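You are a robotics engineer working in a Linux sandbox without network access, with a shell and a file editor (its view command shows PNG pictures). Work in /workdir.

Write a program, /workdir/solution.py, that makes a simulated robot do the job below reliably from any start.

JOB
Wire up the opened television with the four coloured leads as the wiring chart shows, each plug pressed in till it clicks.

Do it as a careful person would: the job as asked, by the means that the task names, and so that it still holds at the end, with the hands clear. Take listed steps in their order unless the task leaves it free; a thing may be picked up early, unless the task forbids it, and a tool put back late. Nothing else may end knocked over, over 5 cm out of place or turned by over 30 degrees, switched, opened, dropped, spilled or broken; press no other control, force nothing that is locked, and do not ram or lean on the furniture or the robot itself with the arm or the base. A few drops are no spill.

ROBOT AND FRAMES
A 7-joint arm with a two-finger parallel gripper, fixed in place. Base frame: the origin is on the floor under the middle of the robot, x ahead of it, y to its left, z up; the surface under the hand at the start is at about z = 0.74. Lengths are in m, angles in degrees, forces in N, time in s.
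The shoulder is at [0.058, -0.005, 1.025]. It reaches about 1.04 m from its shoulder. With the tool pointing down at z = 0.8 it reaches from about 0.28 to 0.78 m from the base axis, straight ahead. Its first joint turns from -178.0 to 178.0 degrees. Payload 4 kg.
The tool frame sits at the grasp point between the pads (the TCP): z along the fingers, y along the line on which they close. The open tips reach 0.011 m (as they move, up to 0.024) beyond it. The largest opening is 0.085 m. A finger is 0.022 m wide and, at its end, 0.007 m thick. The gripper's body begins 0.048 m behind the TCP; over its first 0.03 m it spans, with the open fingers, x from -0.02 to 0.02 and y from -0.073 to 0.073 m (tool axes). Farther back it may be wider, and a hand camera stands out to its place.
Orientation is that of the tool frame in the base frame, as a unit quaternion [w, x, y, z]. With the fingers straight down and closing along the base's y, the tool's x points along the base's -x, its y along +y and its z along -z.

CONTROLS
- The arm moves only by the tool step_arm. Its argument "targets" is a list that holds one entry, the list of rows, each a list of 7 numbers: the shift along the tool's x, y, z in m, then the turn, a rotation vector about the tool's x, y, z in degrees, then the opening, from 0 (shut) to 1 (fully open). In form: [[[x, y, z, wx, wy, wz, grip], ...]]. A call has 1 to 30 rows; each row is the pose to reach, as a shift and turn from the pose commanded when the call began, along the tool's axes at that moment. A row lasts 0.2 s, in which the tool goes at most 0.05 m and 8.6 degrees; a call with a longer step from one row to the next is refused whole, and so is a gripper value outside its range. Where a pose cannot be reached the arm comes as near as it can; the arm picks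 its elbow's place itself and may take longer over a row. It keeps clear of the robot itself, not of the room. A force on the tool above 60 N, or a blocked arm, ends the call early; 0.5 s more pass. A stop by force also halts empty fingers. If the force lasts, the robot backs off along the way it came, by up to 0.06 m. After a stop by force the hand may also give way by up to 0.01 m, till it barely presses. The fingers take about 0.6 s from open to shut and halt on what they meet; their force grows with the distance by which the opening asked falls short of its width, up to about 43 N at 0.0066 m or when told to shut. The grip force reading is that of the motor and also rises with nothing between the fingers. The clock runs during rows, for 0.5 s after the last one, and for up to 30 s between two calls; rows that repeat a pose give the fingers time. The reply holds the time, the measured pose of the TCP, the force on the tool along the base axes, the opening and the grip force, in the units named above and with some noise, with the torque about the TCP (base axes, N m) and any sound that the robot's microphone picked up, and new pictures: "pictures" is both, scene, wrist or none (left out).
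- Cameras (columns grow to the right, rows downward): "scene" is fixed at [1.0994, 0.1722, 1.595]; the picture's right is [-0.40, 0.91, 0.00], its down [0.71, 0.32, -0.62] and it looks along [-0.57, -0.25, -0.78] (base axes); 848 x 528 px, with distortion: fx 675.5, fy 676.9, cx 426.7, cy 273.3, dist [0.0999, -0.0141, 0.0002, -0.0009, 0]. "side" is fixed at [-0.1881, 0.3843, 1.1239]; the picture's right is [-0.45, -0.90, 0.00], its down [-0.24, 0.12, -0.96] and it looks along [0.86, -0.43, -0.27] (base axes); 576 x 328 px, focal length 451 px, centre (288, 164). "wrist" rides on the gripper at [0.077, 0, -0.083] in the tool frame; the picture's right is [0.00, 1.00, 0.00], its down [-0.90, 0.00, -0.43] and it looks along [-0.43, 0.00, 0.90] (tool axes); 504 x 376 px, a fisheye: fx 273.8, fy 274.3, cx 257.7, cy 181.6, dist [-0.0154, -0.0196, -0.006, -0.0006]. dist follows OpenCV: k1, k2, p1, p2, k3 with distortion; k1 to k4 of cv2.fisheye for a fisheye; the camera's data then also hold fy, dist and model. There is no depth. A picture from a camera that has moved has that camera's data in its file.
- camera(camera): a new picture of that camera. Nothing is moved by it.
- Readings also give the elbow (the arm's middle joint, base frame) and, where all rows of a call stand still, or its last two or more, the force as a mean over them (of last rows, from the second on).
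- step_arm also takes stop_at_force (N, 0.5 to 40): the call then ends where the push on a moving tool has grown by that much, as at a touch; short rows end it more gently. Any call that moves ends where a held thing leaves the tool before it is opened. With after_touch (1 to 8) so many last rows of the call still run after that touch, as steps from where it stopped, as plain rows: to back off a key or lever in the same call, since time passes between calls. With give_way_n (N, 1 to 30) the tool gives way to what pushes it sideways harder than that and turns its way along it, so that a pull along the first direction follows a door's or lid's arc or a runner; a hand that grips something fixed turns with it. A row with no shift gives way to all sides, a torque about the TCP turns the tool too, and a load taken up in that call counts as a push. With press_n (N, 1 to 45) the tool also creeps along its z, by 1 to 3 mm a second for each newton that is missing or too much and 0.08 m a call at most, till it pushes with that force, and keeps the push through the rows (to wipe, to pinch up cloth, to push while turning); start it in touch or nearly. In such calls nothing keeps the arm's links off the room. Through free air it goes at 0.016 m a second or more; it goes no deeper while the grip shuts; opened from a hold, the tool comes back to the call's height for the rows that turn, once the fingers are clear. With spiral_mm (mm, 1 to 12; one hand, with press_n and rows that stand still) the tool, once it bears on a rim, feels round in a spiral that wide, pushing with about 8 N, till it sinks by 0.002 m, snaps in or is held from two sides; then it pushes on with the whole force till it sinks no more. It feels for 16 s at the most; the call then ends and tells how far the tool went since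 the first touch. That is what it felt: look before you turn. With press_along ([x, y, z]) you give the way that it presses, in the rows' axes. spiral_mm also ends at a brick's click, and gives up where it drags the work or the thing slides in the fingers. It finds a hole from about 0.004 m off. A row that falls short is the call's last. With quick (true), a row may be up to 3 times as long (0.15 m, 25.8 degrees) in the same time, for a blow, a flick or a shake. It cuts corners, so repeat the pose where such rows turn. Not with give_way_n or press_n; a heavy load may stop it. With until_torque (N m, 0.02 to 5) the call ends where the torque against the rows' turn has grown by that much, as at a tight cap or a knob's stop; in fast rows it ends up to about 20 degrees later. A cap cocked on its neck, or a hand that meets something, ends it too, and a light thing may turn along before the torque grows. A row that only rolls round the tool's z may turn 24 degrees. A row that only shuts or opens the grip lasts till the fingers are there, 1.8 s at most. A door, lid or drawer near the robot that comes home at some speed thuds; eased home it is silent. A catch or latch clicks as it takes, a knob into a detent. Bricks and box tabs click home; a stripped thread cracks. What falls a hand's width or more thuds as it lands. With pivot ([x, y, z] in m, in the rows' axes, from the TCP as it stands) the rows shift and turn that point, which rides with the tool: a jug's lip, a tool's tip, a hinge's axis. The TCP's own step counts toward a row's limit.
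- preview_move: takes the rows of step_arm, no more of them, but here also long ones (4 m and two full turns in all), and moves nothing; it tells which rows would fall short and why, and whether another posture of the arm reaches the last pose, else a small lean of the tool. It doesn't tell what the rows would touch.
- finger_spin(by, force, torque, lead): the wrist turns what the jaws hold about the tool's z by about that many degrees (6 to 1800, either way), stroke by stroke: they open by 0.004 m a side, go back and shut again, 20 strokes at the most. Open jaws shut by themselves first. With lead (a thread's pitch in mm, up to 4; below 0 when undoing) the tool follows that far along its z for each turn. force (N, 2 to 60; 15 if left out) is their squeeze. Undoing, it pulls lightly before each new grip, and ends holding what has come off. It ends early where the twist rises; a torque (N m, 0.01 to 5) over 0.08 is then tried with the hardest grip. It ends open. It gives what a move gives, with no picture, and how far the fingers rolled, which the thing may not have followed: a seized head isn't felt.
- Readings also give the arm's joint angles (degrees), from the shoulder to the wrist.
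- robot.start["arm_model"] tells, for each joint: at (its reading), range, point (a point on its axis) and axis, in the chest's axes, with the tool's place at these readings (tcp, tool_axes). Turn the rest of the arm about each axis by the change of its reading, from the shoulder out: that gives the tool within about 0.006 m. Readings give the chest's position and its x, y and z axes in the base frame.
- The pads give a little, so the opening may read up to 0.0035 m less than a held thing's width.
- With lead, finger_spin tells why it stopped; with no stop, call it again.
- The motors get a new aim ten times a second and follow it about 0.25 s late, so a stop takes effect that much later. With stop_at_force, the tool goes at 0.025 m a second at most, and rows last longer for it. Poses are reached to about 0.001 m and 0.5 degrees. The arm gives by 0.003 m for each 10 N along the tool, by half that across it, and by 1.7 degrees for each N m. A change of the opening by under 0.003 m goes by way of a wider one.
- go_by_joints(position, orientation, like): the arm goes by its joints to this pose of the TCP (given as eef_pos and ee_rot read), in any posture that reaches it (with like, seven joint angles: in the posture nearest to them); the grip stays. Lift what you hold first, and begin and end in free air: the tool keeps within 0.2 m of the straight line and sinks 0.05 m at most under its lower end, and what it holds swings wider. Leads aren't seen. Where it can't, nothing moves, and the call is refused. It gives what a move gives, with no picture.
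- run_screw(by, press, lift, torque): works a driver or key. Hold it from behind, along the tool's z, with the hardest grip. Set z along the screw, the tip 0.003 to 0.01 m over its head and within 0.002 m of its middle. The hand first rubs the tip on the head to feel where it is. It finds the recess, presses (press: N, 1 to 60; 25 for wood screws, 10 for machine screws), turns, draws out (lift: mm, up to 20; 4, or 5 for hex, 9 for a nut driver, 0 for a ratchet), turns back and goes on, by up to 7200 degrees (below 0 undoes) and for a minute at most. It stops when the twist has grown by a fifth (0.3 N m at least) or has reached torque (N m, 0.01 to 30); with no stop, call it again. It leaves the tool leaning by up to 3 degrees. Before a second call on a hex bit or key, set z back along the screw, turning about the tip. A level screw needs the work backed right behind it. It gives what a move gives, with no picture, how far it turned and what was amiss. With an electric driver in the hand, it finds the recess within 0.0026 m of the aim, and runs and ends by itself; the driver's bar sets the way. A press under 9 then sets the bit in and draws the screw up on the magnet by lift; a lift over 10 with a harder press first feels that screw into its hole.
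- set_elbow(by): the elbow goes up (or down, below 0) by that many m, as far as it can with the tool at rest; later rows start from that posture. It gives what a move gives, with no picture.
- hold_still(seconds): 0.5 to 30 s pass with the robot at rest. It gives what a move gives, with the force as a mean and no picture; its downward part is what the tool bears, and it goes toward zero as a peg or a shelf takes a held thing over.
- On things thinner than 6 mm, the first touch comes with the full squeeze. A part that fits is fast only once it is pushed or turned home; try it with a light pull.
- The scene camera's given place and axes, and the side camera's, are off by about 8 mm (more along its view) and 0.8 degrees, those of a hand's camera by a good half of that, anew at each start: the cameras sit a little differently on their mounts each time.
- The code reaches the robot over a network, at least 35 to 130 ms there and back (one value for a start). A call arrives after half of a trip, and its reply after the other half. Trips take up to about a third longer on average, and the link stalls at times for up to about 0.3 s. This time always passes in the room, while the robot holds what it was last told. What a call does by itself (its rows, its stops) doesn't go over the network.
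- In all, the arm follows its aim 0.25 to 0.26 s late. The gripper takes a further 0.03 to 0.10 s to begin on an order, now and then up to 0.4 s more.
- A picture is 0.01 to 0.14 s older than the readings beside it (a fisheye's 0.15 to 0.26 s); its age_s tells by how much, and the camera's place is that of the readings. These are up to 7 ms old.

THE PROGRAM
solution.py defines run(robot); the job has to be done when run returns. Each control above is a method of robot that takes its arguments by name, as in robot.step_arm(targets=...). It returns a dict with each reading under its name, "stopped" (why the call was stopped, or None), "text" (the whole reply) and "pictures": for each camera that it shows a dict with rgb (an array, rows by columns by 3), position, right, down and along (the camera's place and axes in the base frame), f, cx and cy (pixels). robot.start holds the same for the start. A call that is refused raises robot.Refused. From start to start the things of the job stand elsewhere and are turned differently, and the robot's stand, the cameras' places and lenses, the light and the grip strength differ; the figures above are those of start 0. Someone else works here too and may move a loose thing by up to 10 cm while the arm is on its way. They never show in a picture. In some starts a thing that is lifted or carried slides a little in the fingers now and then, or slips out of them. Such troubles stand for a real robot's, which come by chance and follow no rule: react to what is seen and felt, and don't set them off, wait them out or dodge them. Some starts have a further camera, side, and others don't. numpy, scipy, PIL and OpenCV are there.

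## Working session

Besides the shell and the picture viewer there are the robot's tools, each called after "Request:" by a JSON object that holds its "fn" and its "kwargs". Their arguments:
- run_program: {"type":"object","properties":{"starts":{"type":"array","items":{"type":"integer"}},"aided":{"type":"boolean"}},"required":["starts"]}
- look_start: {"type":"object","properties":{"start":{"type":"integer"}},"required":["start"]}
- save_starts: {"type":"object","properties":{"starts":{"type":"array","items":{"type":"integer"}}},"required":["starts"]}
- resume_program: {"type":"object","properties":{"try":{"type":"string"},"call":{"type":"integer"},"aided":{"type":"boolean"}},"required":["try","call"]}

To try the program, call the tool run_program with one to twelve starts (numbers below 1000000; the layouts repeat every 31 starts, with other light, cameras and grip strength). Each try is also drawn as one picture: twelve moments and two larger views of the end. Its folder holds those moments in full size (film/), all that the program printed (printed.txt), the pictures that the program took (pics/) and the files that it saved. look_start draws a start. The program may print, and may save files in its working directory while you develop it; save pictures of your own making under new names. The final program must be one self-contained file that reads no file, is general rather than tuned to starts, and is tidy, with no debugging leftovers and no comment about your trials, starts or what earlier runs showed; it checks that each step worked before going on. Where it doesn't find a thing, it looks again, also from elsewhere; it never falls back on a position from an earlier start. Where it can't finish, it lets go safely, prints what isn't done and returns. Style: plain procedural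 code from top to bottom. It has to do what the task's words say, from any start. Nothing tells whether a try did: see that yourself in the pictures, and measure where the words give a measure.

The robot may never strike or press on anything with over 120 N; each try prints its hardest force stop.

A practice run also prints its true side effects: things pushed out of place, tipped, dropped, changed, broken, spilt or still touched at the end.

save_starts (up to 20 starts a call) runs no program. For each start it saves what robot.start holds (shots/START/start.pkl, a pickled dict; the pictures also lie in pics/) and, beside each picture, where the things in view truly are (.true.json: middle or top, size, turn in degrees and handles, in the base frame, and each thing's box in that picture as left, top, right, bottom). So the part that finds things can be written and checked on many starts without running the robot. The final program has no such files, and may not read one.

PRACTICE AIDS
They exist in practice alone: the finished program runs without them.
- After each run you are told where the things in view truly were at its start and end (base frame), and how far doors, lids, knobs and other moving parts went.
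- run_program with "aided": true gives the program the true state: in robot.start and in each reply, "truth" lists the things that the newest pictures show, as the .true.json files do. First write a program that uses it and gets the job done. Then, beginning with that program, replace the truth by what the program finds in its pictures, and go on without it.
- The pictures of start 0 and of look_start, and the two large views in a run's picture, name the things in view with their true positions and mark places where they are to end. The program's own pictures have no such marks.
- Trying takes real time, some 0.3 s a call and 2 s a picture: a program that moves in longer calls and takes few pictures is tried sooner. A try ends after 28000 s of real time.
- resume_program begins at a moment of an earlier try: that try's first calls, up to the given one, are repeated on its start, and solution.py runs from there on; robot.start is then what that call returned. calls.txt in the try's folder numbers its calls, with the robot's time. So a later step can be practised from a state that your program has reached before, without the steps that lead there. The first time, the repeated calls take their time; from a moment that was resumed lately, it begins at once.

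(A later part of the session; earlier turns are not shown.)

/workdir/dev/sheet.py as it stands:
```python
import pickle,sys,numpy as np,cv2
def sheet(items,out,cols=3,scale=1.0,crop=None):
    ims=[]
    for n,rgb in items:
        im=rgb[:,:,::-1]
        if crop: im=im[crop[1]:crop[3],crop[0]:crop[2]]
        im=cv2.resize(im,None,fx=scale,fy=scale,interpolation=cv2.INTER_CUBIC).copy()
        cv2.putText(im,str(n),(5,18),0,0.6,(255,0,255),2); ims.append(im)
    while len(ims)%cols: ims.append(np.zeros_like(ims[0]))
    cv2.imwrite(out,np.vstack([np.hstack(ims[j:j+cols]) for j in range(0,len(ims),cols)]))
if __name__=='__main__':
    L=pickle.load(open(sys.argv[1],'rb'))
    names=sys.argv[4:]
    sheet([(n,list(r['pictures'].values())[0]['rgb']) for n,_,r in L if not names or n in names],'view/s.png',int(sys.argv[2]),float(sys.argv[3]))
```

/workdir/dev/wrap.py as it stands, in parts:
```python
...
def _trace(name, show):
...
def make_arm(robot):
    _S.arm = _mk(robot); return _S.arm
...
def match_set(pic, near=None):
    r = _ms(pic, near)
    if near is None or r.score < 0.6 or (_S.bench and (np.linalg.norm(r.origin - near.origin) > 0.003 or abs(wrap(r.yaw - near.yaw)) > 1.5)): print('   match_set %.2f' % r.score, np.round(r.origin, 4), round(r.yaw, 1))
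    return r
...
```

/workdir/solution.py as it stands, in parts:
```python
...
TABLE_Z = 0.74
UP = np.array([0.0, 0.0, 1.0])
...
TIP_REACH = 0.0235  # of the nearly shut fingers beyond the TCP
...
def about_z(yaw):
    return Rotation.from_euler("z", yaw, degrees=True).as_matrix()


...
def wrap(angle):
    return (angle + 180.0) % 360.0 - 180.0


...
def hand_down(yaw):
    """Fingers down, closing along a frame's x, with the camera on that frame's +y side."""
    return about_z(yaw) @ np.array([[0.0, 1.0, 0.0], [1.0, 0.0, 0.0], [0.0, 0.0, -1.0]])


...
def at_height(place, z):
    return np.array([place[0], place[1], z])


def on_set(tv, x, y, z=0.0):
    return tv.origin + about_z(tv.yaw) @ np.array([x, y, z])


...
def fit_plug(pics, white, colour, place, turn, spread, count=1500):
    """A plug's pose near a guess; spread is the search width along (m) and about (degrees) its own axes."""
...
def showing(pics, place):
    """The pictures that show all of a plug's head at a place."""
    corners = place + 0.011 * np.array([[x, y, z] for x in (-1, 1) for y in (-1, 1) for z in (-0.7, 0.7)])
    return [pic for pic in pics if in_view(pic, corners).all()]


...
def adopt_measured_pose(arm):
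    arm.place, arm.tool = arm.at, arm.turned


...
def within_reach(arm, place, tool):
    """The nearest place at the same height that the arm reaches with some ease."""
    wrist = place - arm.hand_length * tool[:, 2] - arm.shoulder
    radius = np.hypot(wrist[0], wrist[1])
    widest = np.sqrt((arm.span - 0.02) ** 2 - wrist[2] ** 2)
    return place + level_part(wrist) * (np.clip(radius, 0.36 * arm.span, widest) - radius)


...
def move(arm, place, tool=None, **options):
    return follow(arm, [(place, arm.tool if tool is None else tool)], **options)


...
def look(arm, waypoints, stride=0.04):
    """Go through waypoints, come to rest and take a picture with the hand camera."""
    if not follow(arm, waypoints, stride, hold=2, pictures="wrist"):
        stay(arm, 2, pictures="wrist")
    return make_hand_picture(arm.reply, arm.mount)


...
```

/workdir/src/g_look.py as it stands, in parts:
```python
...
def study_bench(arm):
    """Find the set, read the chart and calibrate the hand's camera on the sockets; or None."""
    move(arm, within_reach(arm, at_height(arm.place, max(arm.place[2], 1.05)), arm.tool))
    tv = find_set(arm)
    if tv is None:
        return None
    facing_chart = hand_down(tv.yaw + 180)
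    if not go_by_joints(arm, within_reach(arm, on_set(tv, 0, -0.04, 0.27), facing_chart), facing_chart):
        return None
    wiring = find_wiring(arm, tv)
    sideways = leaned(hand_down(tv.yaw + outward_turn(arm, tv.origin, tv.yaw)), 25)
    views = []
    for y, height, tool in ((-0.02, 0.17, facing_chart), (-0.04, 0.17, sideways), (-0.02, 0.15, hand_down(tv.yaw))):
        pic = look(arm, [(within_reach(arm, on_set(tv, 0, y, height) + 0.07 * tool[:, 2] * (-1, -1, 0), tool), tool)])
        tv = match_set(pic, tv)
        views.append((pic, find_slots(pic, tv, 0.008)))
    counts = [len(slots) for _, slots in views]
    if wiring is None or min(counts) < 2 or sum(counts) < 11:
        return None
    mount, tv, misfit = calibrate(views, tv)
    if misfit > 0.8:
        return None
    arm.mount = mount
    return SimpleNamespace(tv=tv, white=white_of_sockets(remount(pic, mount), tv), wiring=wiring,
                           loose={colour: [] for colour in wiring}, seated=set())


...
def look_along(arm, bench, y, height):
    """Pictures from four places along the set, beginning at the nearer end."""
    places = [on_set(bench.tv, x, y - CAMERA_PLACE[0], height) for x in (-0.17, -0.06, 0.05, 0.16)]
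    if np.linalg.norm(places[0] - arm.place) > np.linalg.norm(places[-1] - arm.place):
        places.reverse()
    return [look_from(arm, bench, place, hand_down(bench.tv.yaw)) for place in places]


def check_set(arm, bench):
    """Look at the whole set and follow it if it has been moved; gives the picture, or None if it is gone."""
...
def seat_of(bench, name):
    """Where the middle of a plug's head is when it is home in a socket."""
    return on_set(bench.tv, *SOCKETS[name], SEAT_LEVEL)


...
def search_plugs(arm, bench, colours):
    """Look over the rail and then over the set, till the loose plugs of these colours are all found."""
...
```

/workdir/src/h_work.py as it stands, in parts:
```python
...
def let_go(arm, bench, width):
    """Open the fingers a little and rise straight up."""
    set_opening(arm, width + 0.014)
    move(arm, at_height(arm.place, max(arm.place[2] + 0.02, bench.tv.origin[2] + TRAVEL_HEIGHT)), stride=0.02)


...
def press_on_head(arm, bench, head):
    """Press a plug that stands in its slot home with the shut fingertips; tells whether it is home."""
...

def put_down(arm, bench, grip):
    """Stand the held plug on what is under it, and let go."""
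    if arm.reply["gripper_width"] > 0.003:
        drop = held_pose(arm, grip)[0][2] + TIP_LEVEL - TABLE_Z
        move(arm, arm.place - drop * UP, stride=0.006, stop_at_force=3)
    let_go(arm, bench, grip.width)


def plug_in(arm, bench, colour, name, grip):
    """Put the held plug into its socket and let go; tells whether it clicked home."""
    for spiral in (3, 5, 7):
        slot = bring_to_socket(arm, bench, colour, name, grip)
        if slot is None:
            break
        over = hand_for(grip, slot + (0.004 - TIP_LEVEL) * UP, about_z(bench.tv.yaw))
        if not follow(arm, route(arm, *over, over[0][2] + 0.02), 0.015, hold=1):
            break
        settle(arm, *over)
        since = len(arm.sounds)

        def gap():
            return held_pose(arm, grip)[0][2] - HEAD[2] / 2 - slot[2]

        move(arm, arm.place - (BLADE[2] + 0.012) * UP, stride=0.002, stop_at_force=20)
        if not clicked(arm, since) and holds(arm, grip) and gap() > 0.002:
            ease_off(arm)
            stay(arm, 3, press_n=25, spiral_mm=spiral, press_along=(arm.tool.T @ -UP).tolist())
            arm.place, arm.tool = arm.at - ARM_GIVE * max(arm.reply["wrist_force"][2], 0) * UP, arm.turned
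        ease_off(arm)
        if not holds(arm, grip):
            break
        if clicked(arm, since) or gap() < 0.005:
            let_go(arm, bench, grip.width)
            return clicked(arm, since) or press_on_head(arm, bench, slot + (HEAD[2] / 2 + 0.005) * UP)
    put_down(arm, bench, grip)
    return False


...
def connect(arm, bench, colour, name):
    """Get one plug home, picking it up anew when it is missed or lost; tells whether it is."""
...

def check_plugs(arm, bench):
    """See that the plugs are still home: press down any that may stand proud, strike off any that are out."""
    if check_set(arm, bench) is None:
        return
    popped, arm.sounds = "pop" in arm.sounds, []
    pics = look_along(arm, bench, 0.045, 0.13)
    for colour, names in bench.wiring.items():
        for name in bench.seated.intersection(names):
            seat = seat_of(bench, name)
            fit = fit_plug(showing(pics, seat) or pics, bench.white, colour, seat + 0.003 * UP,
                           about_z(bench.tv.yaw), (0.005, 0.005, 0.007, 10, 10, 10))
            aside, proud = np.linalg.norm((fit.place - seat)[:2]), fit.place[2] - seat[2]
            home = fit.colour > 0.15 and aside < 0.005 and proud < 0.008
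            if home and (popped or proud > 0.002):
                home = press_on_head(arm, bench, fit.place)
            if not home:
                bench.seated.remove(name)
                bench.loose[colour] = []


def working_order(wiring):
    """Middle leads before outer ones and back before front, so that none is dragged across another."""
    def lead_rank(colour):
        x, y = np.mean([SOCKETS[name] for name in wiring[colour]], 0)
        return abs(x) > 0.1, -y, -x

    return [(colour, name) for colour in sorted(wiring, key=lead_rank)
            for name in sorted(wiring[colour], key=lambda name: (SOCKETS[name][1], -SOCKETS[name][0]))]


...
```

```bash
cd /workdir && cat dev/wrap.py dev/lib.py; for s in 8 9 10 11 14; do echo "== $s"; grep -v '^$' runs/009_start$s/printed.txt | grep -E 'study_bench|proud|stopped.*left|pop|False|None|press_on|sweep|put_down|search' | cut -c1-130; done
```

```text
# ---- development only
import pickle, traceback, time as _time
_run = run
_S = SimpleNamespace(log=[], marks=[], bench=None, arm=None, pics=True)
class _Spy:
    def __init__(s, r): s._r = r; s.start = r.start; s.Refused = r.Refused; _S.log.append(('start', {}, r.start))
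    def __getattr__(s, n):
        f = getattr(s._r, n)
        def g(**k):
            if n == 'step_arm': k = _tamper(s._r, k)
            r = f(**k); _S.log.append((n, k, r))
            ex = [l[:60] for l in r['text'].split('\n') if l.startswith(('heard', 'stopped'))]
            if ex: print('      #%d' % (len(_S.log) - 1), ex, 'F', r.get('wrist_force'))
            return r
        return g
def _tamper(robot, k): return k
def _truth(colour, place):
    for n, k, r in _S.log[::-1][:12]:
        T = [t for t in r.get('truth', []) if t['name'] == colour + ' plug']
        if T:
            t = min(T, key=lambda t: np.linalg.norm(np.array(t['centre']) - place))
            return t
def _err(colour, place, turn):
    t = _truth(colour, place)
    if t is None: return ''
    return 'err %s yaw %.0f tilt %.0f/%d' % (np.round(turn.T @ (place - 0.005 * turn[:, 2] - t['centre']) * 1000, 1), wrap(yaw_of(turn[:, 0]) - t['yaw']), np.degrees(np.arccos(min(turn[2, 2], 1))), t['tilt'])
def _trace(name, show):
    f = globals()[name]
    def g(*a, **k):
        i = len(_S.log); r = f(*a, **k)
        _S.marks.append((i, len(_S.log), name))
        try: msg = show(r, *a)
        except Exception as e: msg = 'trace error ' + repr(e)
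        if msg is not None: print('#%d t%.0f %s %s' % (len(_S.log) - 1, _S.arm.reply['clock'], name, msg))
        return r
    globals()[name] = g
def _study(r, arm):
    _S.bench = r
    return r and '%s %.1f mount %s' % (np.round(r.tv.origin, 4), r.tv.yaw, np.round(arm.mount[:3] * 1000, 1))
_mk = make_arm
def make_arm(robot):
    _S.arm = _mk(robot); return _S.arm
_trace('study_bench', _study)
_trace('fit_plug', lambda r, pics, w, c, p, t, spread, *a: None if spread[5] > 100 else '%s n%d s%.2f c%.2f l%.2f %s' % (c, len(pics), r.score, r.colour, r.lead, _err(c, r.place, r.turn)) + (' proud %.1f' % ((r.place[2] - _S.bench.tv.origin[2] - 0.0075) * 1000) if spread[0] == 0.005 else ''))
_trace('fit_held_plug', lambda r, pic, w, c, p, t, cl: 'c%.2f shift %s tilt %s | nominal %s | fit %s' % (r.colour, np.round(r.shift * 1000, 1), np.round(Rotation.from_matrix(r.turn).as_rotvec(degrees=True)[:2]), _err(c, p, t), _err(c, p + t @ r.shift, t @ r.turn)))
_trace('search_plugs', lambda r, arm, b, cs: str({c: [(round(f.score, 2), round(f.colour, 2), round(f.lead, 2), np.round(about_z(b.tv.yaw).T @ (f.place - b.tv.origin), 3).tolist()) for f in b.loose[c]] for c in cs}).replace('np.float64', ''))
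_ms = match_set
def match_set(pic, near=None):
    r = _ms(pic, near)
    if near is None or r.score < 0.6 or (_S.bench and (np.linalg.norm(r.origin - near.origin) > 0.003 or abs(wrap(r.yaw - near.yaw)) > 1.5)): print('   match_set %.2f' % r.score, np.round(r.origin, 4), round(r.yaw, 1))
    return r
_trace('pick_up', lambda r, arm, b, c, n, p, sh: '%s %s shift %s -> %s w %s' % (c, n, sh, r and (r.width, np.round(r.tcp * 1000, 1)), arm.reply['gripper_width']))
_trace('bring_to_socket', lambda r, arm, b, c, n, g: 'None w %s' % arm.reply['gripper_width'] if r is None else str(np.round((r - on_set(b.tv, *SOCKETS[n])) * 1000, 1)))
_trace('plug_in', lambda r, arm, b, c, n, g: '%s %s %s %s' % (c, n, r, _err(c, seat_of(b, n), about_z(b.tv.yaw))))
_trace('press_on_head', lambda r, *a: str(r))
_trace('put_down', lambda r, *a: '')
_trace('sweep_socket', lambda r, arm, b, n, pts, back: '%s %d %s' % (n, len(pts), back))
_trace('lead_over_socket', lambda r, pic, b, n, c: '%s %d' % (n, len(r)) if len(r) else None)
def run(robot):
    try:
        _run(_Spy(robot))
    except Exception:
        print(traceback.format_exc())
    pickle.dump(_S.log, open('log.pkl', 'wb'))
    if _S.bench: pickle.dump(dict(mount=_S.arm.mount, tv=_S.bench.tv, white=_S.bench.white, marks=_S.marks), open('cal.pkl', 'wb'))
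    print('\n' * 3000)
import pickle,glob,sys,time,json
sys.path.insert(0,'/workdir/dev')
from sheet import sheet
exec(''.join(open(f).read() for f in sorted(glob.glob('/workdir/src/[a-z]_*.py'))))
def loadlog(d): return pickle.load(open(f'/workdir/runs/{d}/log.pkl','rb'))
def wrists(L): return [r for n,a,r in L[1:] if r.get('pictures') and 'wrist' in r['pictures'] and 'eef_pos' in r]
def draw_head(pic,fits,half=40,scale=4):
    c=project(pic,fits[0].place); x0,y0=int(c[0])-half,int(c[1])-half
    im=cv2.warpAffine(pic.rgb.astype(np.uint8),np.array([[scale,0,-x0*scale],[0,scale,-y0*scale]],float),(2*half*scale,2*half*scale),flags=cv2.INTER_CUBIC)
    e,s,f,n=head_outline()
    for fit in fits:
        eye=fit.turn.T@(pic.place-fit.place)
        for k in range(12):
            if max(eye@s[k,j]-np.abs(s[k,j])@HEAD/2 for j in (0,1))>0:
                for p in project(pic,fit.place+e[k]@fit.turn.T): cv2.circle(im,(int(round((p[0]-x0)*scale)),int(round((p[1]-y0)*scale))),1,(0,255,255),-1)
    return im
def loadcal(d): return SimpleNamespace(**pickle.load(open(f'/workdir/runs/{d}/cal.pkl','rb')))
def truths(r,name): return [t for t in r.get('truth',[]) if t['name']==name]
from PIL import Image
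def save(ims,cols,out='/workdir/view/a.png'):
    ims=list(ims)
    while len(ims)%cols: ims.append(np.zeros_like(ims[0]))
    Image.fromarray(np.vstack([np.hstack(ims[j:j+cols]) for j in range(0,len(ims),cols)]).astype(np.uint8)).save(out)
== 8
#8 t24 study_bench [0.5549 0.3254 0.7806] -136.3 mount [-1.5  2.3  1.8]
#12 t34 search_plugs {'red': [((1.04), (0.49), (0.59), [-0.072, -0.199, -0.018]), ((1.01), (0.48), (0.62), [-0.02, -0.198, -0.018]
#142 t325 fit_plug red n1 s1.16 c0.54 l0.41 err [-4.5 -1.9 -4.6] yaw 8 tilt 9/0 proud -2.5
#142 t325 fit_plug red n1 s1.14 c0.63 l0.49 err [ 3.2 -3.6 -4.5] yaw 0 tilt 2/1 proud -2.5
#142 t325 fit_plug orange n2 s1.09 c0.58 l0.33 err [-2.7 -2.8 -3. ] yaw 3 tilt 2/0 proud -1.0
#142 t325 fit_plug orange n3 s1.05 c0.49 l0.61 err [-1.  -0.9 -1.7] yaw 2 tilt 3/2 proud 0.2
#142 t325 fit_plug yellow n2 s1.06 c0.58 l0.64 err [ 0.2 -0.9 -0.9] yaw -1 tilt 4/0 proud 1.0
#142 t325 fit_plug yellow n2 s1.11 c0.63 l0.43 err [ 0.3 -0.3 -0.2] yaw -1 tilt 4/1 proud 1.6
#142 t325 fit_plug blue n4 s0.87 c0.32 l0.35 err [-0.6 -0.4 -0.5] yaw 1 tilt 1/1 proud 1.3
#142 t325 fit_plug blue n4 s1.02 c0.47 l0.59 err [ 0.5 -0.5  0. ] yaw -0 tilt 3/0 proud 1.9
== 9
#8 t26 study_bench [ 0.5218 -0.2557  0.7807] -173.1 mount [1.7 0.8 2. ]
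#12 t36 search_plugs {'red': [((1.11), (0.49), (0.65), [-0.149, -0.175, -0.018]), ((1.07), (0.49), (0.6), [-0.097, -0.181, -0.018]
      #54 ['stopped in row 8: the held thing left the tool; the commande'] F [0.8, -0.6, 0.5]
#55 t138 bring_to_socket None w 0.0
#57 t140 put_down 
#57 t140 plug_in red 12V IN False err [141.3  94.1  17.7] yaw 11 tilt 0/8
#62 t153 search_plugs {'red': [((1.16), (0.5), (0.6), [-0.149, -0.175, -0.018]), ((1.11), (0.52), (0.6), [-0.092, -0.181, -0.01])]
#158 t353 fit_plug red n2 s1.23 c0.57 l0.49 err [ 0.7 -0.8  0.1] yaw 3 tilt 2/0 proud 1.0
#158 t353 fit_plug red n2 s1.22 c0.60 l0.49 err [ 0.6 -0.5 -0.3] yaw -1 tilt 4/2 proud 1.5
#158 t353 fit_plug orange n3 s1.16 c0.54 l0.68 err [-0.6 -1.  -1. ] yaw 1 tilt 1/0 proud 0.8
#158 t353 fit_plug orange n2 s1.23 c0.62 l0.41 err [-0.5 -2.5 -2. ] yaw 3 tilt 3/3 proud -0.1
#158 t353 fit_plug yellow n3 s1.10 c0.60 l0.64 err [ 0.6 -0.2 -0.2] yaw -3 tilt 6/1 proud 1.6
#158 t353 fit_plug yellow n1 s1.25 c0.67 l0.47 err [ 2.6 -1.  -3.7] yaw 1 tilt 2/1 proud -1.8
#158 t353 fit_plug blue n4 s0.89 c0.32 l0.27 err [ 0.4 -0.7 -0.2] yaw -3 tilt 1/0 proud 0.6
#158 t353 fit_plug blue n4 s1.11 c0.50 l0.59 err [ 0.4  0.2 -0.5] yaw 2 tilt 2/1 proud 1.3
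== 10
#8 t24 study_bench [0.5141 0.3443 0.7805] -138.1 mount [-2.1  3.2  7. ]
#12 t34 search_plugs {'red': [((1.15), (0.48), (0.65), [-0.08, -0.211, -0.018]), ((1.13), (0.48), (0.63), [-0.028, -0.208, -0.018]
#136 t320 fit_plug red n2 s1.23 c0.61 l0.53 err [-0.3  0.1  1. ] yaw -0 tilt 2/1 proud 3.0
#136 t320 fit_plug red n1 s1.29 c0.55 l0.49 err [ 0.6 -1.2 -1.6] yaw 7 tilt 8/2 proud 0.5
#136 t320 fit_plug orange n2 s1.18 c0.57 l0.36 err [-3.3 -2.6 -4.4] yaw 1 tilt 2/0 proud -2.5
#136 t320 fit_plug orange n3 s1.15 c0.45 l0.64 err [-1.3 -0.7 -3. ] yaw 1 tilt 5/0 proud -1.0
#136 t320 fit_plug yellow n2 s1.21 c0.65 l0.41 err [ 1.2 -0.7 -0.8] yaw -1 tilt 1/0 proud 1.2
#136 t320 fit_plug yellow n2 s1.12 c0.60 l0.69 err [ 0.8  0.2 -1.2] yaw -1 tilt 3/0 proud 0.8
#136 t320 fit_plug blue n4 s1.11 c0.48 l0.59 err [ 0.1 -0.   0. ] yaw -0 tilt 2/0 proud 2.0
#136 t320 fit_plug blue n4 s0.99 c0.34 l0.35 err [ 0.7 -0.1 -1.5] yaw 1 tilt 2/0 proud 0.5
== 11
#8 t24 study_bench [0.5799 0.2304 0.7805] -127.5 mount [-6.6 -2.2  2.2]
#12 t35 search_plugs {'red': [((1.05), (0.46), (0.65), [-0.148, -0.163, -0.018]), ((1.02), (0.46), (0.62), [-0.096, -0.17, -0.018]
#139 t317 fit_plug red n1 s1.24 c0.54 l0.45 err [-2.5 -0.3 -3.6] yaw 3 tilt 1/0 proud -2.5
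#139 t317 fit_plug red n1 s1.22 c0.64 l0.48 err [ 0.8 -2.7 -1. ] yaw -2 tilt 3/0 proud 0.1
#139 t317 fit_plug orange n3 s1.10 c0.53 l0.65 err [0.9 0.8 0. ] yaw 2 tilt 2/3 proud 2.1
#139 t317 fit_plug orange n2 s1.11 c0.57 l0.38 err [-3.7 -0.7 -4.5] yaw 0 tilt 2/0 proud -2.5
#139 t317 fit_plug yellow n2 s1.14 c0.65 l0.39 err [ 1.  -2.6 -1.9] yaw 0 tilt 3/0 proud 0.2
#139 t317 fit_plug yellow n2 s1.07 c0.58 l0.65 err [ 1.1 -0.4 -0.2] yaw -2 tilt 3/1 proud 1.9
#139 t317 fit_plug blue n4 s1.03 c0.47 l0.59 err [ 0.8 -0.7 -0.9] yaw -1 tilt 4/0 proud 1.1
#139 t317 fit_plug blue n4 s0.84 c0.28 l0.34 err [ 1.3  1.1 -1.4] yaw 1 tilt 4/0 proud 0.7
== 14
#8 t27 study_bench [0.648  0.1997 0.7795] -133.8 mount [-2.4  1.3  2. ]
#12 t37 search_plugs {'red': [((1.04), (0.46), (0.56), [-0.104, -0.2, -0.018]), ((1.01), (0.43), (0.63), [-0.051, -0.201, -0.017])
#131 t305 fit_plug red n1 s1.17 c0.47 l0.43 err [-1.9 -0.3 -4.4] yaw 5 tilt 4/1 proud -1.3
#131 t305 fit_plug red n1 s1.22 c0.64 l0.63 err [ 2.9 -3.7 -4. ] yaw -0 tilt 1/0 proud -2.0
#131 t305 fit_plug orange n3 s1.06 c0.50 l0.63 err [-0.2  0.8 -2.3] yaw 0 tilt 2/3 proud 0.6
#131 t305 fit_plug orange n2 s1.13 c0.62 l0.39 err [-1.4  0.4 -3.1] yaw 2 tilt 3/0 proud -0.1
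#131 t305 fit_plug yellow n2 s1.12 c0.63 l0.46 err [ 1.2 -1.9 -1.2] yaw -2 tilt 3/0 proud 0.8
#131 t305 fit_plug yellow n2 s1.06 c0.57 l0.61 err [ 0.8 -0.7 -1.4] yaw -2 tilt 4/1 proud 1.6
#131 t305 fit_plug blue n4 s1.01 c0.45 l0.58 err [ 0.5  0.3 -0.5] yaw -0 tilt 2/0 proud 1.4
#131 t305 fit_plug blue n4 s0.88 c0.31 l0.38 err [ 0.8  0.6 -2.2] yaw 1 tilt 3/1 proud 0.9
```

```bash
cd /workdir && cp -r src /tmp/src_bak_009 && python3 - <<'EOF'
import re
p='src/h_work.py'; s=open(p).read()
old=s[s.index('def check_plugs'):s.index('def working_order')]
new='''def check_plugs(arm, bench):
    """See that the plugs are still home: press on any that is in doubt, and strike off any that is out."""
    if check_set(arm, bench) is None:
        return
    popped, arm.sounds = "pop" in arm.sounds, []
    pics = look_along(arm, bench, 0.015, 0.13)
    for colour, names in bench.wiring.items():
        for name in sorted(bench.seated.intersection(names)):
            seat = seat_of(bench, name)
            fit = fit_plug(showing(pics, seat) or pics, bench.white, colour, seat + 0.003 * UP,
                           about_z(bench.tv.yaw), (0.005, 0.005, 0.007, 10, 10, 10))
            aside, proud = np.linalg.norm((fit.place - seat)[:2]), fit.place[2] - seat[2]
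            doubtful = popped or fit.colour < 0.15 or aside > 0.005 or proud > 0.002
            if doubtful and not press_on_head(arm, bench, seat + max(proud, 0) * UP):
                bench.seated.remove(name)
                bench.loose[colour] = []


'''
s=s.replace(old,new)
old=s[s.index('def put_down'):s.index('def plug_in')]
new='''def put_down(arm, bench):
    """Stand what the hand may hold on what is under it, and let go."""
    if arm.opening == 0 and arm.reply["gripper_width"] > 0.003:
        move(arm, at_height(arm.place, TABLE_Z + TIP_REACH + 0.005), stride=0.006, stop_at_force=3)
    let_go(arm, bench, arm.reply["gripper_width"])


'''
s=s.replace(old,new).replace('put_down(arm, bench, grip)','put_down(arm, bench)')
old=s[s.index('def run(robot)'):]
new='''def wire_up(arm, bench, jobs):
    """Plug in all that is open and check it, in up to three rounds."""
    search_plugs(arm, bench, list(bench.wiring))
    for _ in range(3):
        for colour, name in jobs:
            if name not in bench.seated and connect(arm, bench, colour, name):
                bench.seated.add(name)
        check_plugs(arm, bench)
        if len(bench.seated) == len(jobs):
            return


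def run(robot):
    arm = make_arm(robot)
    bench = study_bench(arm) or study_bench(arm) or study_bench(arm)
    if bench is None:
        print("Not done: the television or its chart could not be made out; nothing is wired.")
        return
    jobs = working_order(bench.wiring)
    try:
        wire_up(arm, bench, jobs)
    except robot.Refused as refusal:
        print(f"Stopping, as a move was refused: {refusal}")
        adopt_measured_pose(arm)
        put_down(arm, bench)

    move(arm, within_reach(arm, at_height(arm.place, bench.tv.origin[2] + 0.2), arm.tool))
    missing = [f"{colour} at {name}" for colour, name in jobs if name not in bench.seated]
    print("Not done: " + ", ".join(missing) + "." if missing else "All four leads are plugged in as the chart shows.")
'''
s=s.replace(old,new)
open(p,'w').write(s)

p='src/g_look.py'; s=open(p).read()
old=s[s.index('    for y, height, tool in ((-0.02, 0.17'):s.index('        tv = match_set(pic, tv)')]
new='''    for over, tool in (((0.04, -0.02, 0.17), facing_chart), ((0, -0.04, 0.17), sideways),
                       ((-0.04, -0.02, 0.15), hand_down(tv.yaw))):
        pic = look(arm, [(within_reach(arm, on_set(tv, *over) + 0.07 * tool[:, 2] * (-1, -1, 0), tool), tool)])
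'''
s=s.replace(old,new)
open(p,'w').write(s)
p='dev/wrap.py'; s=open(p).read()
s=s.replace("- 0.0075) * 1000)","- 0.009) * 1000)")
s=s.replace("_trace('study_bench', _study)","_trace('study_bench', _study)\n_trace('calibrate', lambda r, views, tv: '%s misfit %.2f' % ([len(v[1]) for v in views], r[2]))")
open(p,'w').write(s)
EOF
cat src/*.py dev/wrap.py > solution.py && python3 -c "import ast;ast.parse(open('solution.py').read())" && echo ok
cat > dev/brief.sh <<'EOF'
#!/bin/bash
# usage: brief.sh run-prefix
for d in /workdir/runs/$1_start*; do echo "== $(basename $d) $(tail -1 $d/calls.txt | cut -c1-50)"; grep -v '^$' $d/printed.txt | grep -E 'calibrate|study_bench|stopped.*(left|short|block|above|60)|pop|False|None|press_on|sweep|put_down|lead_over|Trace|Error|Not done|match_set 0.[0-5]' | cut -c1-150; done
EOF
chmod +x dev/brief.sh
```

```text
ok
```

Request:
{"fn": "run_program", "kwargs": {"starts": [13,16,17,18,20,21], "aided": true}}

```text
start 13: the program ran to its end; ended at 334 s after 144 calls; force stops 0; side effects: none; picture: runs/010_start13/film.png
truly, at the start (base frame, m): orange lead middle [0.747, 0.007, 0.747]; orange plug middle [0.773, -0.065, 0.758], turned 180.0 degrees; orange plug middle [0.721, -0.065, 0.758], turned -180.0 degrees; red lead middle [0.623, 0.007, 0.747]; red plug middle [0.648, -0.065, 0.758], turned 180.0 degrees; red plug middle [0.596, -0.065, 0.758], turned -180.0 degrees; blue lead middle [0.498, 0.007, 0.747]; blue plug middle [0.523, -0.065, 0.758], turned 180.0 degrees; blue plug middle [0.471, -0.065, 0.758], turned -180.0 degrees; yellow lead middle [0.372, 0.007, 0.747]; yellow plug middle [0.398, -0.065, 0.758], turned 180.0 degrees; yellow plug middle [0.346, -0.065, 0.758], turned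 -180.0 degrees; opened television middle [0.558, -0.264, 0.762], turned 180.0 degrees
truly, at the end (base frame, m): orange lead middle [0.737, -0.174, 0.768]; orange plug middle [0.743, -0.285, 0.785], turned 179.0 degrees; orange plug middle [0.683, -0.18, 0.785], turned 179.0 degrees; red lead middle [0.555, -0.109, 0.768]; red plug middle [0.608, -0.179, 0.785], turned 179.0 degrees; red plug middle [0.508, -0.179, 0.785], turned 179.0 degrees; blue lead middle [0.534, -0.207, 0.774]; blue plug middle [0.568, -0.304, 0.785], turned 178.0 degrees; blue plug middle [0.488, -0.249, 0.785], turned 179.0 degrees; yellow lead middle [0.383, -0.17, 0.77]; yellow plug middle [0.433, -0.178, 0.785], turned 179.0 degrees; yellow plug middle [0.376, -0.283, 0.785], turned 180.0 degrees; opened television middle [0.558, -0.264, 0.762], turned 180.0 degrees; wiring chart middle [0.619, -0.563, 0.873], turned 179.0 degrees

start 16: the program ran to its end; ended at 680 s after 268 calls; force stops 0; side effects: none; picture: runs/010_start16/film.png
truly, at the start (base frame, m): orange lead middle [0.747, 0.057, 0.747]; orange plug middle [0.774, -0.015, 0.758], turned 180.0 degrees; orange plug middle [0.721, -0.015, 0.758], turned -180.0 degrees; red lead middle [0.623, 0.057, 0.747]; red plug middle [0.649, -0.015, 0.758], turned 180.0 degrees; red plug middle [0.596, -0.015, 0.758], turned -180.0 degrees; blue lead middle [0.498, 0.057, 0.747]; blue plug middle [0.524, -0.015, 0.758], turned 180.0 degrees; blue plug middle [0.471, -0.015, 0.758], turned -180.0 degrees; yellow lead middle [0.372, 0.057, 0.747]; yellow plug middle [0.399, -0.015, 0.758], turned 180.0 degrees; yellow plug middle [0.346, -0.015, 0.758], turned -180.0 degrees; opened television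 middle [0.598, -0.185, 0.762], turned 178.0 degrees
truly, at the end (base frame, m): orange lead middle [0.782, -0.101, 0.768]; orange plug middle [0.783, -0.212, 0.786], turned 176.0 degrees; orange plug middle [0.726, -0.105, 0.785], turned 179.0 degrees; red lead middle [0.603, -0.03, 0.769]; red plug middle [0.651, -0.102, 0.785], turned 178.0 degrees; red plug middle [0.551, -0.099, 0.785], turned 177.0 degrees; blue lead middle [0.546, -0.062, 0.767]; blue plug middle [0.649, -0.047, 0.753], turned -98.0 degrees; blue plug middle [0.529, -0.168, 0.785], turned 177.0 degrees; yellow lead middle [0.425, -0.087, 0.77]; yellow plug middle [0.476, -0.096, 0.785], turned 178.0 degrees; yellow plug middle [0.415, -0.199, 0.785], turned 178.0 degrees; opened television middle [0.598, -0.185, 0.762], turned 178.0 degrees; wiring chart middle [0.585, -0.479, 0.873], turned 175.0 degrees

start 17: the program ran to its end; ended at 320 s after 146 calls; force stops 0; side effects: none; picture: runs/010_start17/film.png
truly, at the start (base frame, m): orange lead middle [0.523, 0.604, 0.747]; orange plug middle [0.593, 0.572, 0.758], turned -135.0 degrees; orange plug middle [0.556, 0.535, 0.758], turned -135.0 degrees; red lead middle [0.435, 0.516, 0.747]; red plug middle [0.504, 0.483, 0.758], turned -135.0 degrees; red plug middle [0.468, 0.447, 0.758], turned -135.0 degrees; blue lead middle [0.347, 0.428, 0.747]; blue plug middle [0.416, 0.395, 0.758], turned -135.0 degrees; blue plug middle [0.379, 0.358, 0.758], turned -135.0 degrees; yellow lead middle [0.258, 0.339, 0.747]; yellow plug middle [0.328, 0.307, 0.758], turned -135.0 degrees; yellow plug middle [0.291, 0.27, 0.758], turned -135.0 degrees; opened television middle [0.536, 0.273, 0.762], turned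 -130.0 degrees
truly, at the end (base frame, m): orange lead middle [0.58, 0.47, 0.769]; orange plug middle [0.67, 0.403, 0.785], turned -130.0 degrees; orange plug middle [0.551, 0.424, 0.785], turned -130.0 degrees; red lead middle [0.415, 0.37, 0.767]; red plug middle [0.503, 0.367, 0.785], turned -131.0 degrees; red plug middle [0.439, 0.29, 0.785], turned -129.0 degrees; blue lead middle [0.477, 0.292, 0.774]; blue plug middle [0.573, 0.256, 0.785], turned -131.0 degrees; blue plug middle [0.48, 0.229, 0.784], turned -130.0 degrees; yellow lead middle [0.352, 0.196, 0.771]; yellow plug middle [0.391, 0.232, 0.785], turned -130.0 degrees; yellow plug middle [0.435, 0.121, 0.785], turned -129.0 degrees; opened television middle [0.536, 0.274, 0.762], turned -130.0 degrees; wiring chart middle [0.815, 0.122, 0.873], turned -141.0 degrees

start 18: the program ran to its end; ended at 366 s after 165 calls; force stops 0; side effects: none; picture: runs/010_start18/film.png
truly, at the start (base frame, m): orange lead middle [0.747, 0.107, 0.747]; orange plug middle [0.774, 0.035, 0.758], turned 180.0 degrees; orange plug middle [0.722, 0.035, 0.758], turned -180.0 degrees; red lead middle [0.623, 0.107, 0.747]; red plug middle [0.649, 0.035, 0.758], turned 180.0 degrees; red plug middle [0.597, 0.035, 0.758], turned -180.0 degrees; blue lead middle [0.498, 0.107, 0.747]; blue plug middle [0.524, 0.035, 0.758], turned 180.0 degrees; blue plug middle [0.472, 0.035, 0.758], turned -180.0 degrees; yellow lead middle [0.372, 0.107, 0.747]; yellow plug middle [0.399, 0.035, 0.758], turned 180.0 degrees; yellow plug middle [0.347, 0.035, 0.758], turned -180.0 degrees
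truly, at the end (base frame, m): orange lead middle [0.711, -0.075, 0.768]; orange plug middle [0.708, -0.187, 0.785], turned 175.0 degrees; orange plug middle [0.657, -0.077, 0.785], turned 176.0 degrees; red lead middle [0.534, 0.003, 0.768]; red plug middle [0.582, -0.071, 0.785], turned 176.0 degrees; red plug middle [0.482, -0.063, 0.785], turned 175.0 degrees; blue lead middle [0.506, -0.093, 0.774]; blue plug middle [0.532, -0.192, 0.785], turned 175.0 degrees; blue plug middle [0.457, -0.131, 0.785], turned 176.0 degrees; yellow lead middle [0.355, -0.045, 0.771]; yellow plug middle [0.408, -0.056, 0.785], turned 176.0 degrees; yellow plug middle [0.342, -0.156, 0.785], turned 176.0 degrees; opened television middle [0.525, -0.151, 0.762], turned 175.0 degrees; wiring chart middle [0.526, -0.429, 0.873], turned -177.0 degrees

start 20: the program ran to its end; ended at 340 s after 146 calls; force stops 0; side effects: none; picture: runs/010_start20/film.png
truly, at the start (base frame, m): orange lead middle [0.747, -0.043, 0.747]; orange plug middle [0.774, -0.115, 0.758], turned 180.0 degrees; orange plug middle [0.721, -0.115, 0.758], turned -180.0 degrees; red lead middle [0.623, -0.043, 0.747]; red plug middle [0.649, -0.115, 0.758], turned 180.0 degrees; red plug middle [0.596, -0.115, 0.758], turned -180.0 degrees; blue lead middle [0.498, -0.043, 0.747]; blue plug middle [0.524, -0.115, 0.758], turned 180.0 degrees; blue plug middle [0.471, -0.115, 0.758], turned -180.0 degrees; yellow lead middle [0.372, -0.043, 0.747]; yellow plug middle [0.399, -0.115, 0.758], turned 180.0 degrees; yellow plug middle [0.346, -0.115, 0.758], turned -180.0 degrees
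truly, at the end (base frame, m): orange lead middle [0.735, -0.246, 0.77]; orange plug middle [0.74, -0.358, 0.785], turned -180.0 degrees; orange plug middle [0.682, -0.252, 0.785], turned 178.0 degrees; red lead middle [0.555, -0.181, 0.764]; red plug middle [0.608, -0.251, 0.784], turned 178.0 degrees; red plug middle [0.508, -0.248, 0.785], turned 178.0 degrees; blue lead middle [0.532, -0.277, 0.774]; blue plug middle [0.565, -0.374, 0.785], turned 177.0 degrees; blue plug middle [0.486, -0.318, 0.785], turned 178.0 degrees; yellow lead middle [0.384, -0.237, 0.77]; yellow plug middle [0.433, -0.246, 0.784], turned 178.0 degrees; yellow plug middle [0.373, -0.35, 0.784], turned 179.0 degrees; opened television middle [0.555, -0.334, 0.762], turned 179.0 degrees; wiring chart middle [0.572, -0.593, 0.873], turned 178.0 degrees

start 21: the program ran to its end; ended at 335 s after 145 calls; force stops 0; side effects: none; picture: runs/010_start21/film.png
truly, at the start (base frame, m): orange lead middle [0.747, 0.107, 0.747]; orange plug middle [0.774, 0.035, 0.758], turned 180.0 degrees; orange plug middle [0.721, 0.035, 0.758], turned -180.0 degrees; red lead middle [0.623, 0.107, 0.747]; red plug middle [0.649, 0.035, 0.758], turned 180.0 degrees; red plug middle [0.596, 0.035, 0.758], turned -180.0 degrees; blue lead middle [0.498, 0.107, 0.747]; blue plug middle [0.524, 0.035, 0.758], turned 180.0 degrees; blue plug middle [0.471, 0.035, 0.758], turned -180.0 degrees; yellow lead middle [0.372, 0.107, 0.747]; yellow plug middle [0.399, 0.035, 0.758], turned 180.0 degrees; yellow plug middle [0.346, 0.035, 0.758], turned -180.0 degrees
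truly, at the end (base frame, m): orange lead middle [0.745, -0.083, 0.768]; orange plug middle [0.754, -0.195, 0.785], turned 180.0 degrees; orange plug middle [0.692, -0.09, 0.785], turned -179.0 degrees; red lead middle [0.561, -0.023, 0.768]; red plug middle [0.617, -0.091, 0.785], turned -180.0 degrees; red plug middle [0.517, -0.093, 0.785], turned -179.0 degrees; blue lead middle [0.543, -0.12, 0.774]; blue plug middle [0.578, -0.217, 0.785], turned 179.0 degrees; blue plug middle [0.498, -0.163, 0.785], turned -179.0 degrees; yellow lead middle [0.392, -0.086, 0.771]; yellow plug middle [0.442, -0.094, 0.785], turned -179.0 degrees; yellow plug middle [0.386, -0.199, 0.785], turned -179.0 degrees; opened television middle [0.568, -0.177, 0.762], turned -179.0 degrees; wiring chart middle [0.658, -0.444, 0.873], turned -178.0 degrees
```

```bash
cd /workdir && dev/brief.sh 010 | head -60; grep -v '^$' runs/010_start16/printed.txt | cut -c1-170 | grep -v 'proud' | head -120
```

```text
== 010_start13 144 334.3 s step_arm
#8 t36 calibrate [8, 6, 8] misfit 0.14
#8 t36 study_bench [ 0.5574 -0.2635  0.7811] 179.4 mount [ 1.7  6.8 -1.4]
== 010_start16 268 680.0 s step_arm
#8 t28 calibrate [8, 6, 8] misfit 0.14
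#8 t28 study_bench [ 0.5974 -0.185   0.7817] 177.5 mount [-4.8 -2.8  2.9]
#31 t96 pick_up blue PANEL shift 0 -> None w 0.0322
#43 t127 pick_up blue PANEL shift 0 -> None w 0.0322
#56 t159 pick_up blue PANEL shift -0.007 -> None w 0.0322
#69 t192 pick_up blue PANEL shift 0.007 -> None w 0.0322
#81 t222 pick_up blue PANEL shift 0 -> None w 0.0322
#95 t258 pick_up blue PANEL shift 0 -> None w 0.0322
#107 t288 pick_up blue PANEL shift -0.007 -> None w 0.0322
#119 t320 pick_up blue PANEL shift 0.007 -> None w 0.0322
Not done: blue at PANEL.
== 010_start17 146 319.9 s step_arm
#8 t24 calibrate [8, 6, 8] misfit 0.17
#8 t24 study_bench [0.5359 0.2734 0.7807] -130.3 mount [-5.4 -2.3  8.4]
== 010_start18 165 366.0 s step_arm
#8 t25 calibrate [8, 6, 8] misfit 0.16
#8 t25 study_bench [ 0.5242 -0.1515  0.781 ] 175.5 mount [-4.9 -1.   3.5]
      #88 ['stopped in row 7: the held thing left the tool; the commande'] F [0.0, 0.6, 0.1]
#89 t203 bring_to_socket None w 0.0
#91 t206 put_down 
#91 t206 plug_in yellow AUDIO False err [-10.   99.5  18. ] yaw -5 tilt 0/7
== 010_start20 146 340.2 s step_arm
#8 t26 calibrate [8, 6, 8] misfit 0.14
#8 t26 study_bench [ 0.5547 -0.3346  0.7817] 178.3 mount [-0.1  1.2 -6.3]
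== 010_start21 145 334.9 s step_arm
#8 t26 calibrate [8, 6, 5] misfit 0.16
#8 t26 study_bench [ 0.568  -0.1772  0.7812] -179.4 mount [-2.  -2.2  9.4]
   match_set 0.82 [ 0.598 -0.182  0.781] 179.0
#8 t28 calibrate [8, 6, 8] misfit 0.14
#8 t28 study_bench [ 0.5974 -0.185   0.7817] 177.5 mount [-4.8 -2.8  2.9]
#12 t38 search_plugs {'red': [((0.97), (0.47), (0.62), [-0.043, -0.171, -0.017]), ((0.95), (0.47), (0.62), [0.009, -0.17, -0.017])], 'orange': [((0.83), (0.29), (0.53), [
#15 t66 fit_plug blue n2 s0.85 c0.37 l0.63 err [0.3 0.1 1.4] yaw -1 tilt 4/0
#16 t68 fit_plug blue n3 s0.89 c0.41 l0.56 err [-0.8 -0.4  1.6] yaw -3 tilt 3/0
#21 t75 pick_up blue VIDEO shift 0 -> (np.float64(0.018), array([ 0. , -1.2, 20.9])) w 0.0186
#22 t78 fit_held_plug c0.44 shift [ 0.   0.4 -0.3] tilt [6. 0.] | nominal err [-0.1 -0.6  0.5] yaw 1 tilt 0/2 | fit err [-0.1  0.4  0.2] yaw 1 tilt 6/2
#22 t78 bring_to_socket [-0.5 -1.5  0. ]
      #25 ['heard: snap'] F [-2.5, 3.0, 17.8]
#28 t88 plug_in blue VIDEO True err [-0.1 -1.1  0.7] yaw 0 tilt 0/1
#31 t96 fit_plug blue n2 s0.53 c0.16 l0.00 err [119.5 -24.4  31.7] yaw -89 tilt 22/20
#31 t96 pick_up blue PANEL shift 0 -> None w 0.0322
#36 t108 search_plugs {'blue': [((0.91), (0.43), (0.5), [-0.045, -0.14, -0.024])]}
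#38 t118 fit_plug blue n2 s1.01 c0.40 l0.62 err [1.  0.5 0.6] yaw -0 tilt 19/20
#39 t121 fit_plug blue n3 s0.99 c0.44 l0.60 err [1.1 0.3 0.8] yaw 1 tilt 19/20
      #41 ['stopped in row 4: the force on the tool changed by as much a'] F [0.9, -0.3, 1.3]
#43 t127 pick_up blue PANEL shift 0 -> None w 0.0322
#48 t140 search_plugs {'blue': [((0.92), (0.43), (0.51), [-0.046, -0.141, -0.024])]}
#50 t150 fit_plug blue n2 s1.00 c0.40 l0.62 err [1.6 1.4 1.6] yaw -1 tilt 18/20
#51 t152 fit_plug blue n3 s0.97 c0.42 l0.62 err [1.3 0.8 1.8] yaw -1 tilt 19/20
      #54 ['stopped in row 5: the force on the tool changed by as much a'] F [0.5, -0.4, 0.9]
#56 t159 pick_up blue PANEL shift -0.007 -> None w 0.0322
#61 t172 search_plugs {'blue': [((0.92), (0.44), (0.51), [-0.046, -0.141, -0.024])]}
#63 t182 fit_plug blue n2 s1.03 c0.40 l0.62 err [1.3 0.5 1.7] yaw 0 tilt 19/20
#64 t185 fit_plug blue n3 s0.98 c0.42 l0.59 err [1.  0.3 1.1] yaw 0 tilt 20/20
      #67 ['stopped in row 5: the force on the tool changed by as much a'] F [-0.3, -0.1, 1.2]
#69 t192 pick_up blue PANEL shift 0.007 -> None w 0.0322
#74 t205 search_plugs {'blue': [((0.93), (0.43), (0.52), [-0.046, -0.14, -0.024])]}
#76 t214 fit_plug blue n2 s1.03 c0.41 l0.62 err [1.3 0.9 0.8] yaw -1 tilt 18/20
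#77 t217 fit_plug blue n3 s0.99 c0.43 l0.59 err [1.1 0.4 0.8] yaw -0 tilt 20/20
      #79 ['stopped in row 5: the force on the tool changed by as much a'] F [1.0, -1.4, 2.0]
#81 t222 pick_up blue PANEL shift 0 -> None w 0.0322
#86 t236 search_plugs {'blue': [((0.94), (0.44), (0.52), [-0.046, -0.141, -0.024])]}
#88 t247 fit_plug blue n2 s1.00 c0.39 l0.63 err [1.  0.7 1.9] yaw -1 tilt 18/20
#89 t250 fit_plug blue n3 s0.97 c0.41 l0.62 err [1.2 0.2 1.7] yaw -0 tilt 21/20
      #93 ['stopped in row 5: the force on the tool changed by as much a'] F [-0.4, 0.0, 0.2]
#95 t258 pick_up blue PANEL shift 0 -> None w 0.0322
#100 t271 search_plugs {'blue': [((0.93), (0.43), (0.51), [-0.046, -0.14, -0.024])]}
#102 t279 fit_plug blue n2 s1.00 c0.39 l0.62 err [2.  1.3 1.2] yaw -1 tilt 19/20
#103 t282 fit_plug blue n3 s0.99 c0.42 l0.63 err [1.3 0.8 1.8] yaw -1 tilt 18/20
      #105 ['stopped in row 5: the force on the tool changed by as much a'] F [0.4, -0.5, 1.1]
#107 t288 pick_up blue PANEL shift -0.007 -> None w 0.0322
#112 t301 search_plugs {'blue': [((0.94), (0.43), (0.53), [-0.046, -0.141, -0.024])]}
#114 t311 fit_plug blue n2 s1.03 c0.39 l0.61 err [1.5 0.3 1. ] yaw 0 tilt 20/20
#115 t314 fit_plug blue n3 s1.00 c0.43 l0.57 err [ 1.4 -0.   0.9] yaw 1 tilt 22/20
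      #117 ['stopped in row 4: the force on the tool changed by as much a'] F [-0.8, -0.4, 0.8]
#119 t320 pick_up blue PANEL shift 0.007 -> None w 0.0322
#122 t330 fit_plug red n2 s0.91 c0.44 l0.69 err [1.  0.1 0.7] yaw -1 tilt 3/0
#123 t332 fit_plug red n3 s0.96 c0.48 l0.64 err [0.8 0.1 1.5] yaw -1 tilt 2/0
#126 t337 pick_up red 12V IN shift 0 -> (np.float64(0.018), array([ 0. , -0.3, 20. ])) w 0.0179
#127 t339 fit_held_plug c0.46 shift [-0.   0.5 -0.3] tilt [-3.  0.] | nominal err [-0.1 -0.4  0.4] yaw -0 tilt 0/1 | fit err [-0.1 -0.2  0.1] yaw -0 tilt 3/1
#127 t339 bring_to_socket [-1.1 -1.3  0. ]
      #130 ['heard: snap'] F [-3.1, 2.4, 16.7]
#133 t348 plug_in red 12V IN True err [-0.2 -1.1  0.7] yaw -1 tilt 0/0
#136 t357 fit_plug red n2 s0.97 c0.51 l0.67 err [-0.2  0.  -0.2] yaw 3 tilt 17/13
#137 t359 fit_plug red n3 s1.01 c0.54 l0.59 err [-0.2 -0.1  0.2] yaw 1 tilt 15/13
#140 t364 pick_up red 12V OUT shift 0 -> (np.float64(0.018), array([ 0. , -0. , 20.8])) w 0.0188
#141 t366 fit_held_plug c0.48 shift [ 0.1 -0.1  0.1] tilt [12.  0.] | nominal err [-0.2 -0.6  0.9] yaw 0 tilt 0/10 | fit err [-0.2  0.6  1. ] yaw 0 tilt 12/10
#141 t366 bring_to_socket [-1.1  0.1  0. ]
      #143 ['heard: snap'] F [-2.9, 0.2, 15.0]
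#146 t375 plug_in red 12V OUT True err [-0.1  0.3  0.7] yaw 0 tilt 0/2
#149 t383 fit_plug yellow n2 s0.93 c0.52 l0.71 err [0.8 0.6 2.7] yaw 1 tilt 1/0
#150 t386 fit_plug yellow n3 s0.97 c0.55 l0.66 err [0.3 0.5 2.6] yaw -1 tilt 2/0
#154 t391 pick_up yellow AUDIO shift 0 -> (np.float64(0.018), array([ 0. , -0.8, 20.6])) w 0.0185
#155 t394 fit_held_plug c0.46 shift [ 0.1  0.2 -0.1] tilt [5. 0.] | nominal err [-0.4  0.5  2.5] yaw 1 tilt 0/3 | fit err [-0.3  1.2  2.3] yaw 1 tilt 4/3
#155 t394 bring_to_socket [-1.6 -1.5  0. ]
      #158 ['heard: snap', 'stopped in row 14: the force on the tool changed by as much '] F [1.0, -0.7, -0.3]
#161 t404 plug_in yellow AUDIO True err [-0.2 -1.4  0.7] yaw 0 tilt 0/5
#164 t412 fit_plug yellow n2 s0.98 c0.57 l0.66 err [0.3 0.2 0.5] yaw -2 tilt 1/3
#165 t415 fit_plug yellow n3 s0.99 c0.59 l0.61 err [-0.2  0.4  0.7] yaw -2 tilt 4/3
#170 t421 pick_up yellow SPEAKER shift 0 -> (np.float64(0.018), array([ 0. ,  0.3, 20.3])) w 0.0181
#171 t425 fit_held_plug c0.49 shift [ 0.   0.2 -0.2] tilt [5. 0.] | nominal err [0.5 0.5 0.6] yaw -0 tilt 0/2 | fit err [0.5 1.1 0.4] yaw -0 tilt 4/2
#171 t425 bring_to_socket [-0.  -2.8  0. ]
      #175 ['heard: snap', 'stopped in row 14: the force on the tool changed by as much '] F [0.4, -0.8, -0.4]
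#178 t435 plug_in yellow SPEAKER True err [ 0.3 -2.   0.7] yaw -1 tilt 0/1
#181 t444 fit_plug orange n2 s0.72 c0.25 l0.64 err [-0.3 -0.7  0.5] yaw -2 tilt 7/0
#182 t447 fit_plug orange n3 s0.79 c0.32 l0.58 err [-0.6 -0.6  0.4] yaw -4 tilt 2/0
#186 t452 pick_up orange LED shift 0 -> (np.float64(0.018), array([ 0. ,  0.3, 20.4])) w 0.0189
#187 t455 fit_held_plug c0.43 shift [ 0.1 -0.1  0.1] tilt [3. 0.] | nominal err [ 0.5 -0.9 -0.3] yaw -2 tilt 1/1 | fit err [ 0.6 -0.8 -0.2] yaw -2 tilt 4/1
#187 t455 bring_to_socket [-1.3  1.   0. ]
      #190 ['heard: snap'] F [-1.2, 0.2, 9.4]
#193 t464 plug_in orange LED True err [-0.1  0.5  0.7] yaw -2 tilt 0/1
#196 t474 fit_plug orange n2 s0.78 c0.26 l0.58 err [0.8 0.  1.1] yaw 3 tilt 10/10
#197 t477 fit_plug orange n3 s0.75 c0.23 l0.54 err [0.4 0.1 1.1] yaw 1 tilt 8/10
#201 t483 pick_up orange LIGHT shift 0 -> (np.float64(0.012), array([10.2, -0. , 24.2])) w 0.0121
#202 t486 fit_held_plug c0.66 shift [-0.7 -0.1 -0.1] tilt [ 0. 14.] | nominal err [ 1.2 -1.3  1.5] yaw 1 tilt 0/11 | fit err [-1.  -1.3  1.3] yaw 2 tilt 13/11
#202 t486 bring_to_socket [-0.5  1.5  0. ]
      #207 ['heard: snap', 'stopped in row 3: it sank and bears again, or is held from t'] F [0.1, 1.4, 2.9]
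#210 t508 plug_in orange LIGHT True err [ 1.6  1.2 -0.3] yaw 1 tilt 0/6
#236 t578 search_plugs {'blue': []}
#262 t653 search_plugs {'blue': []}
Not done: blue at PANEL.
```

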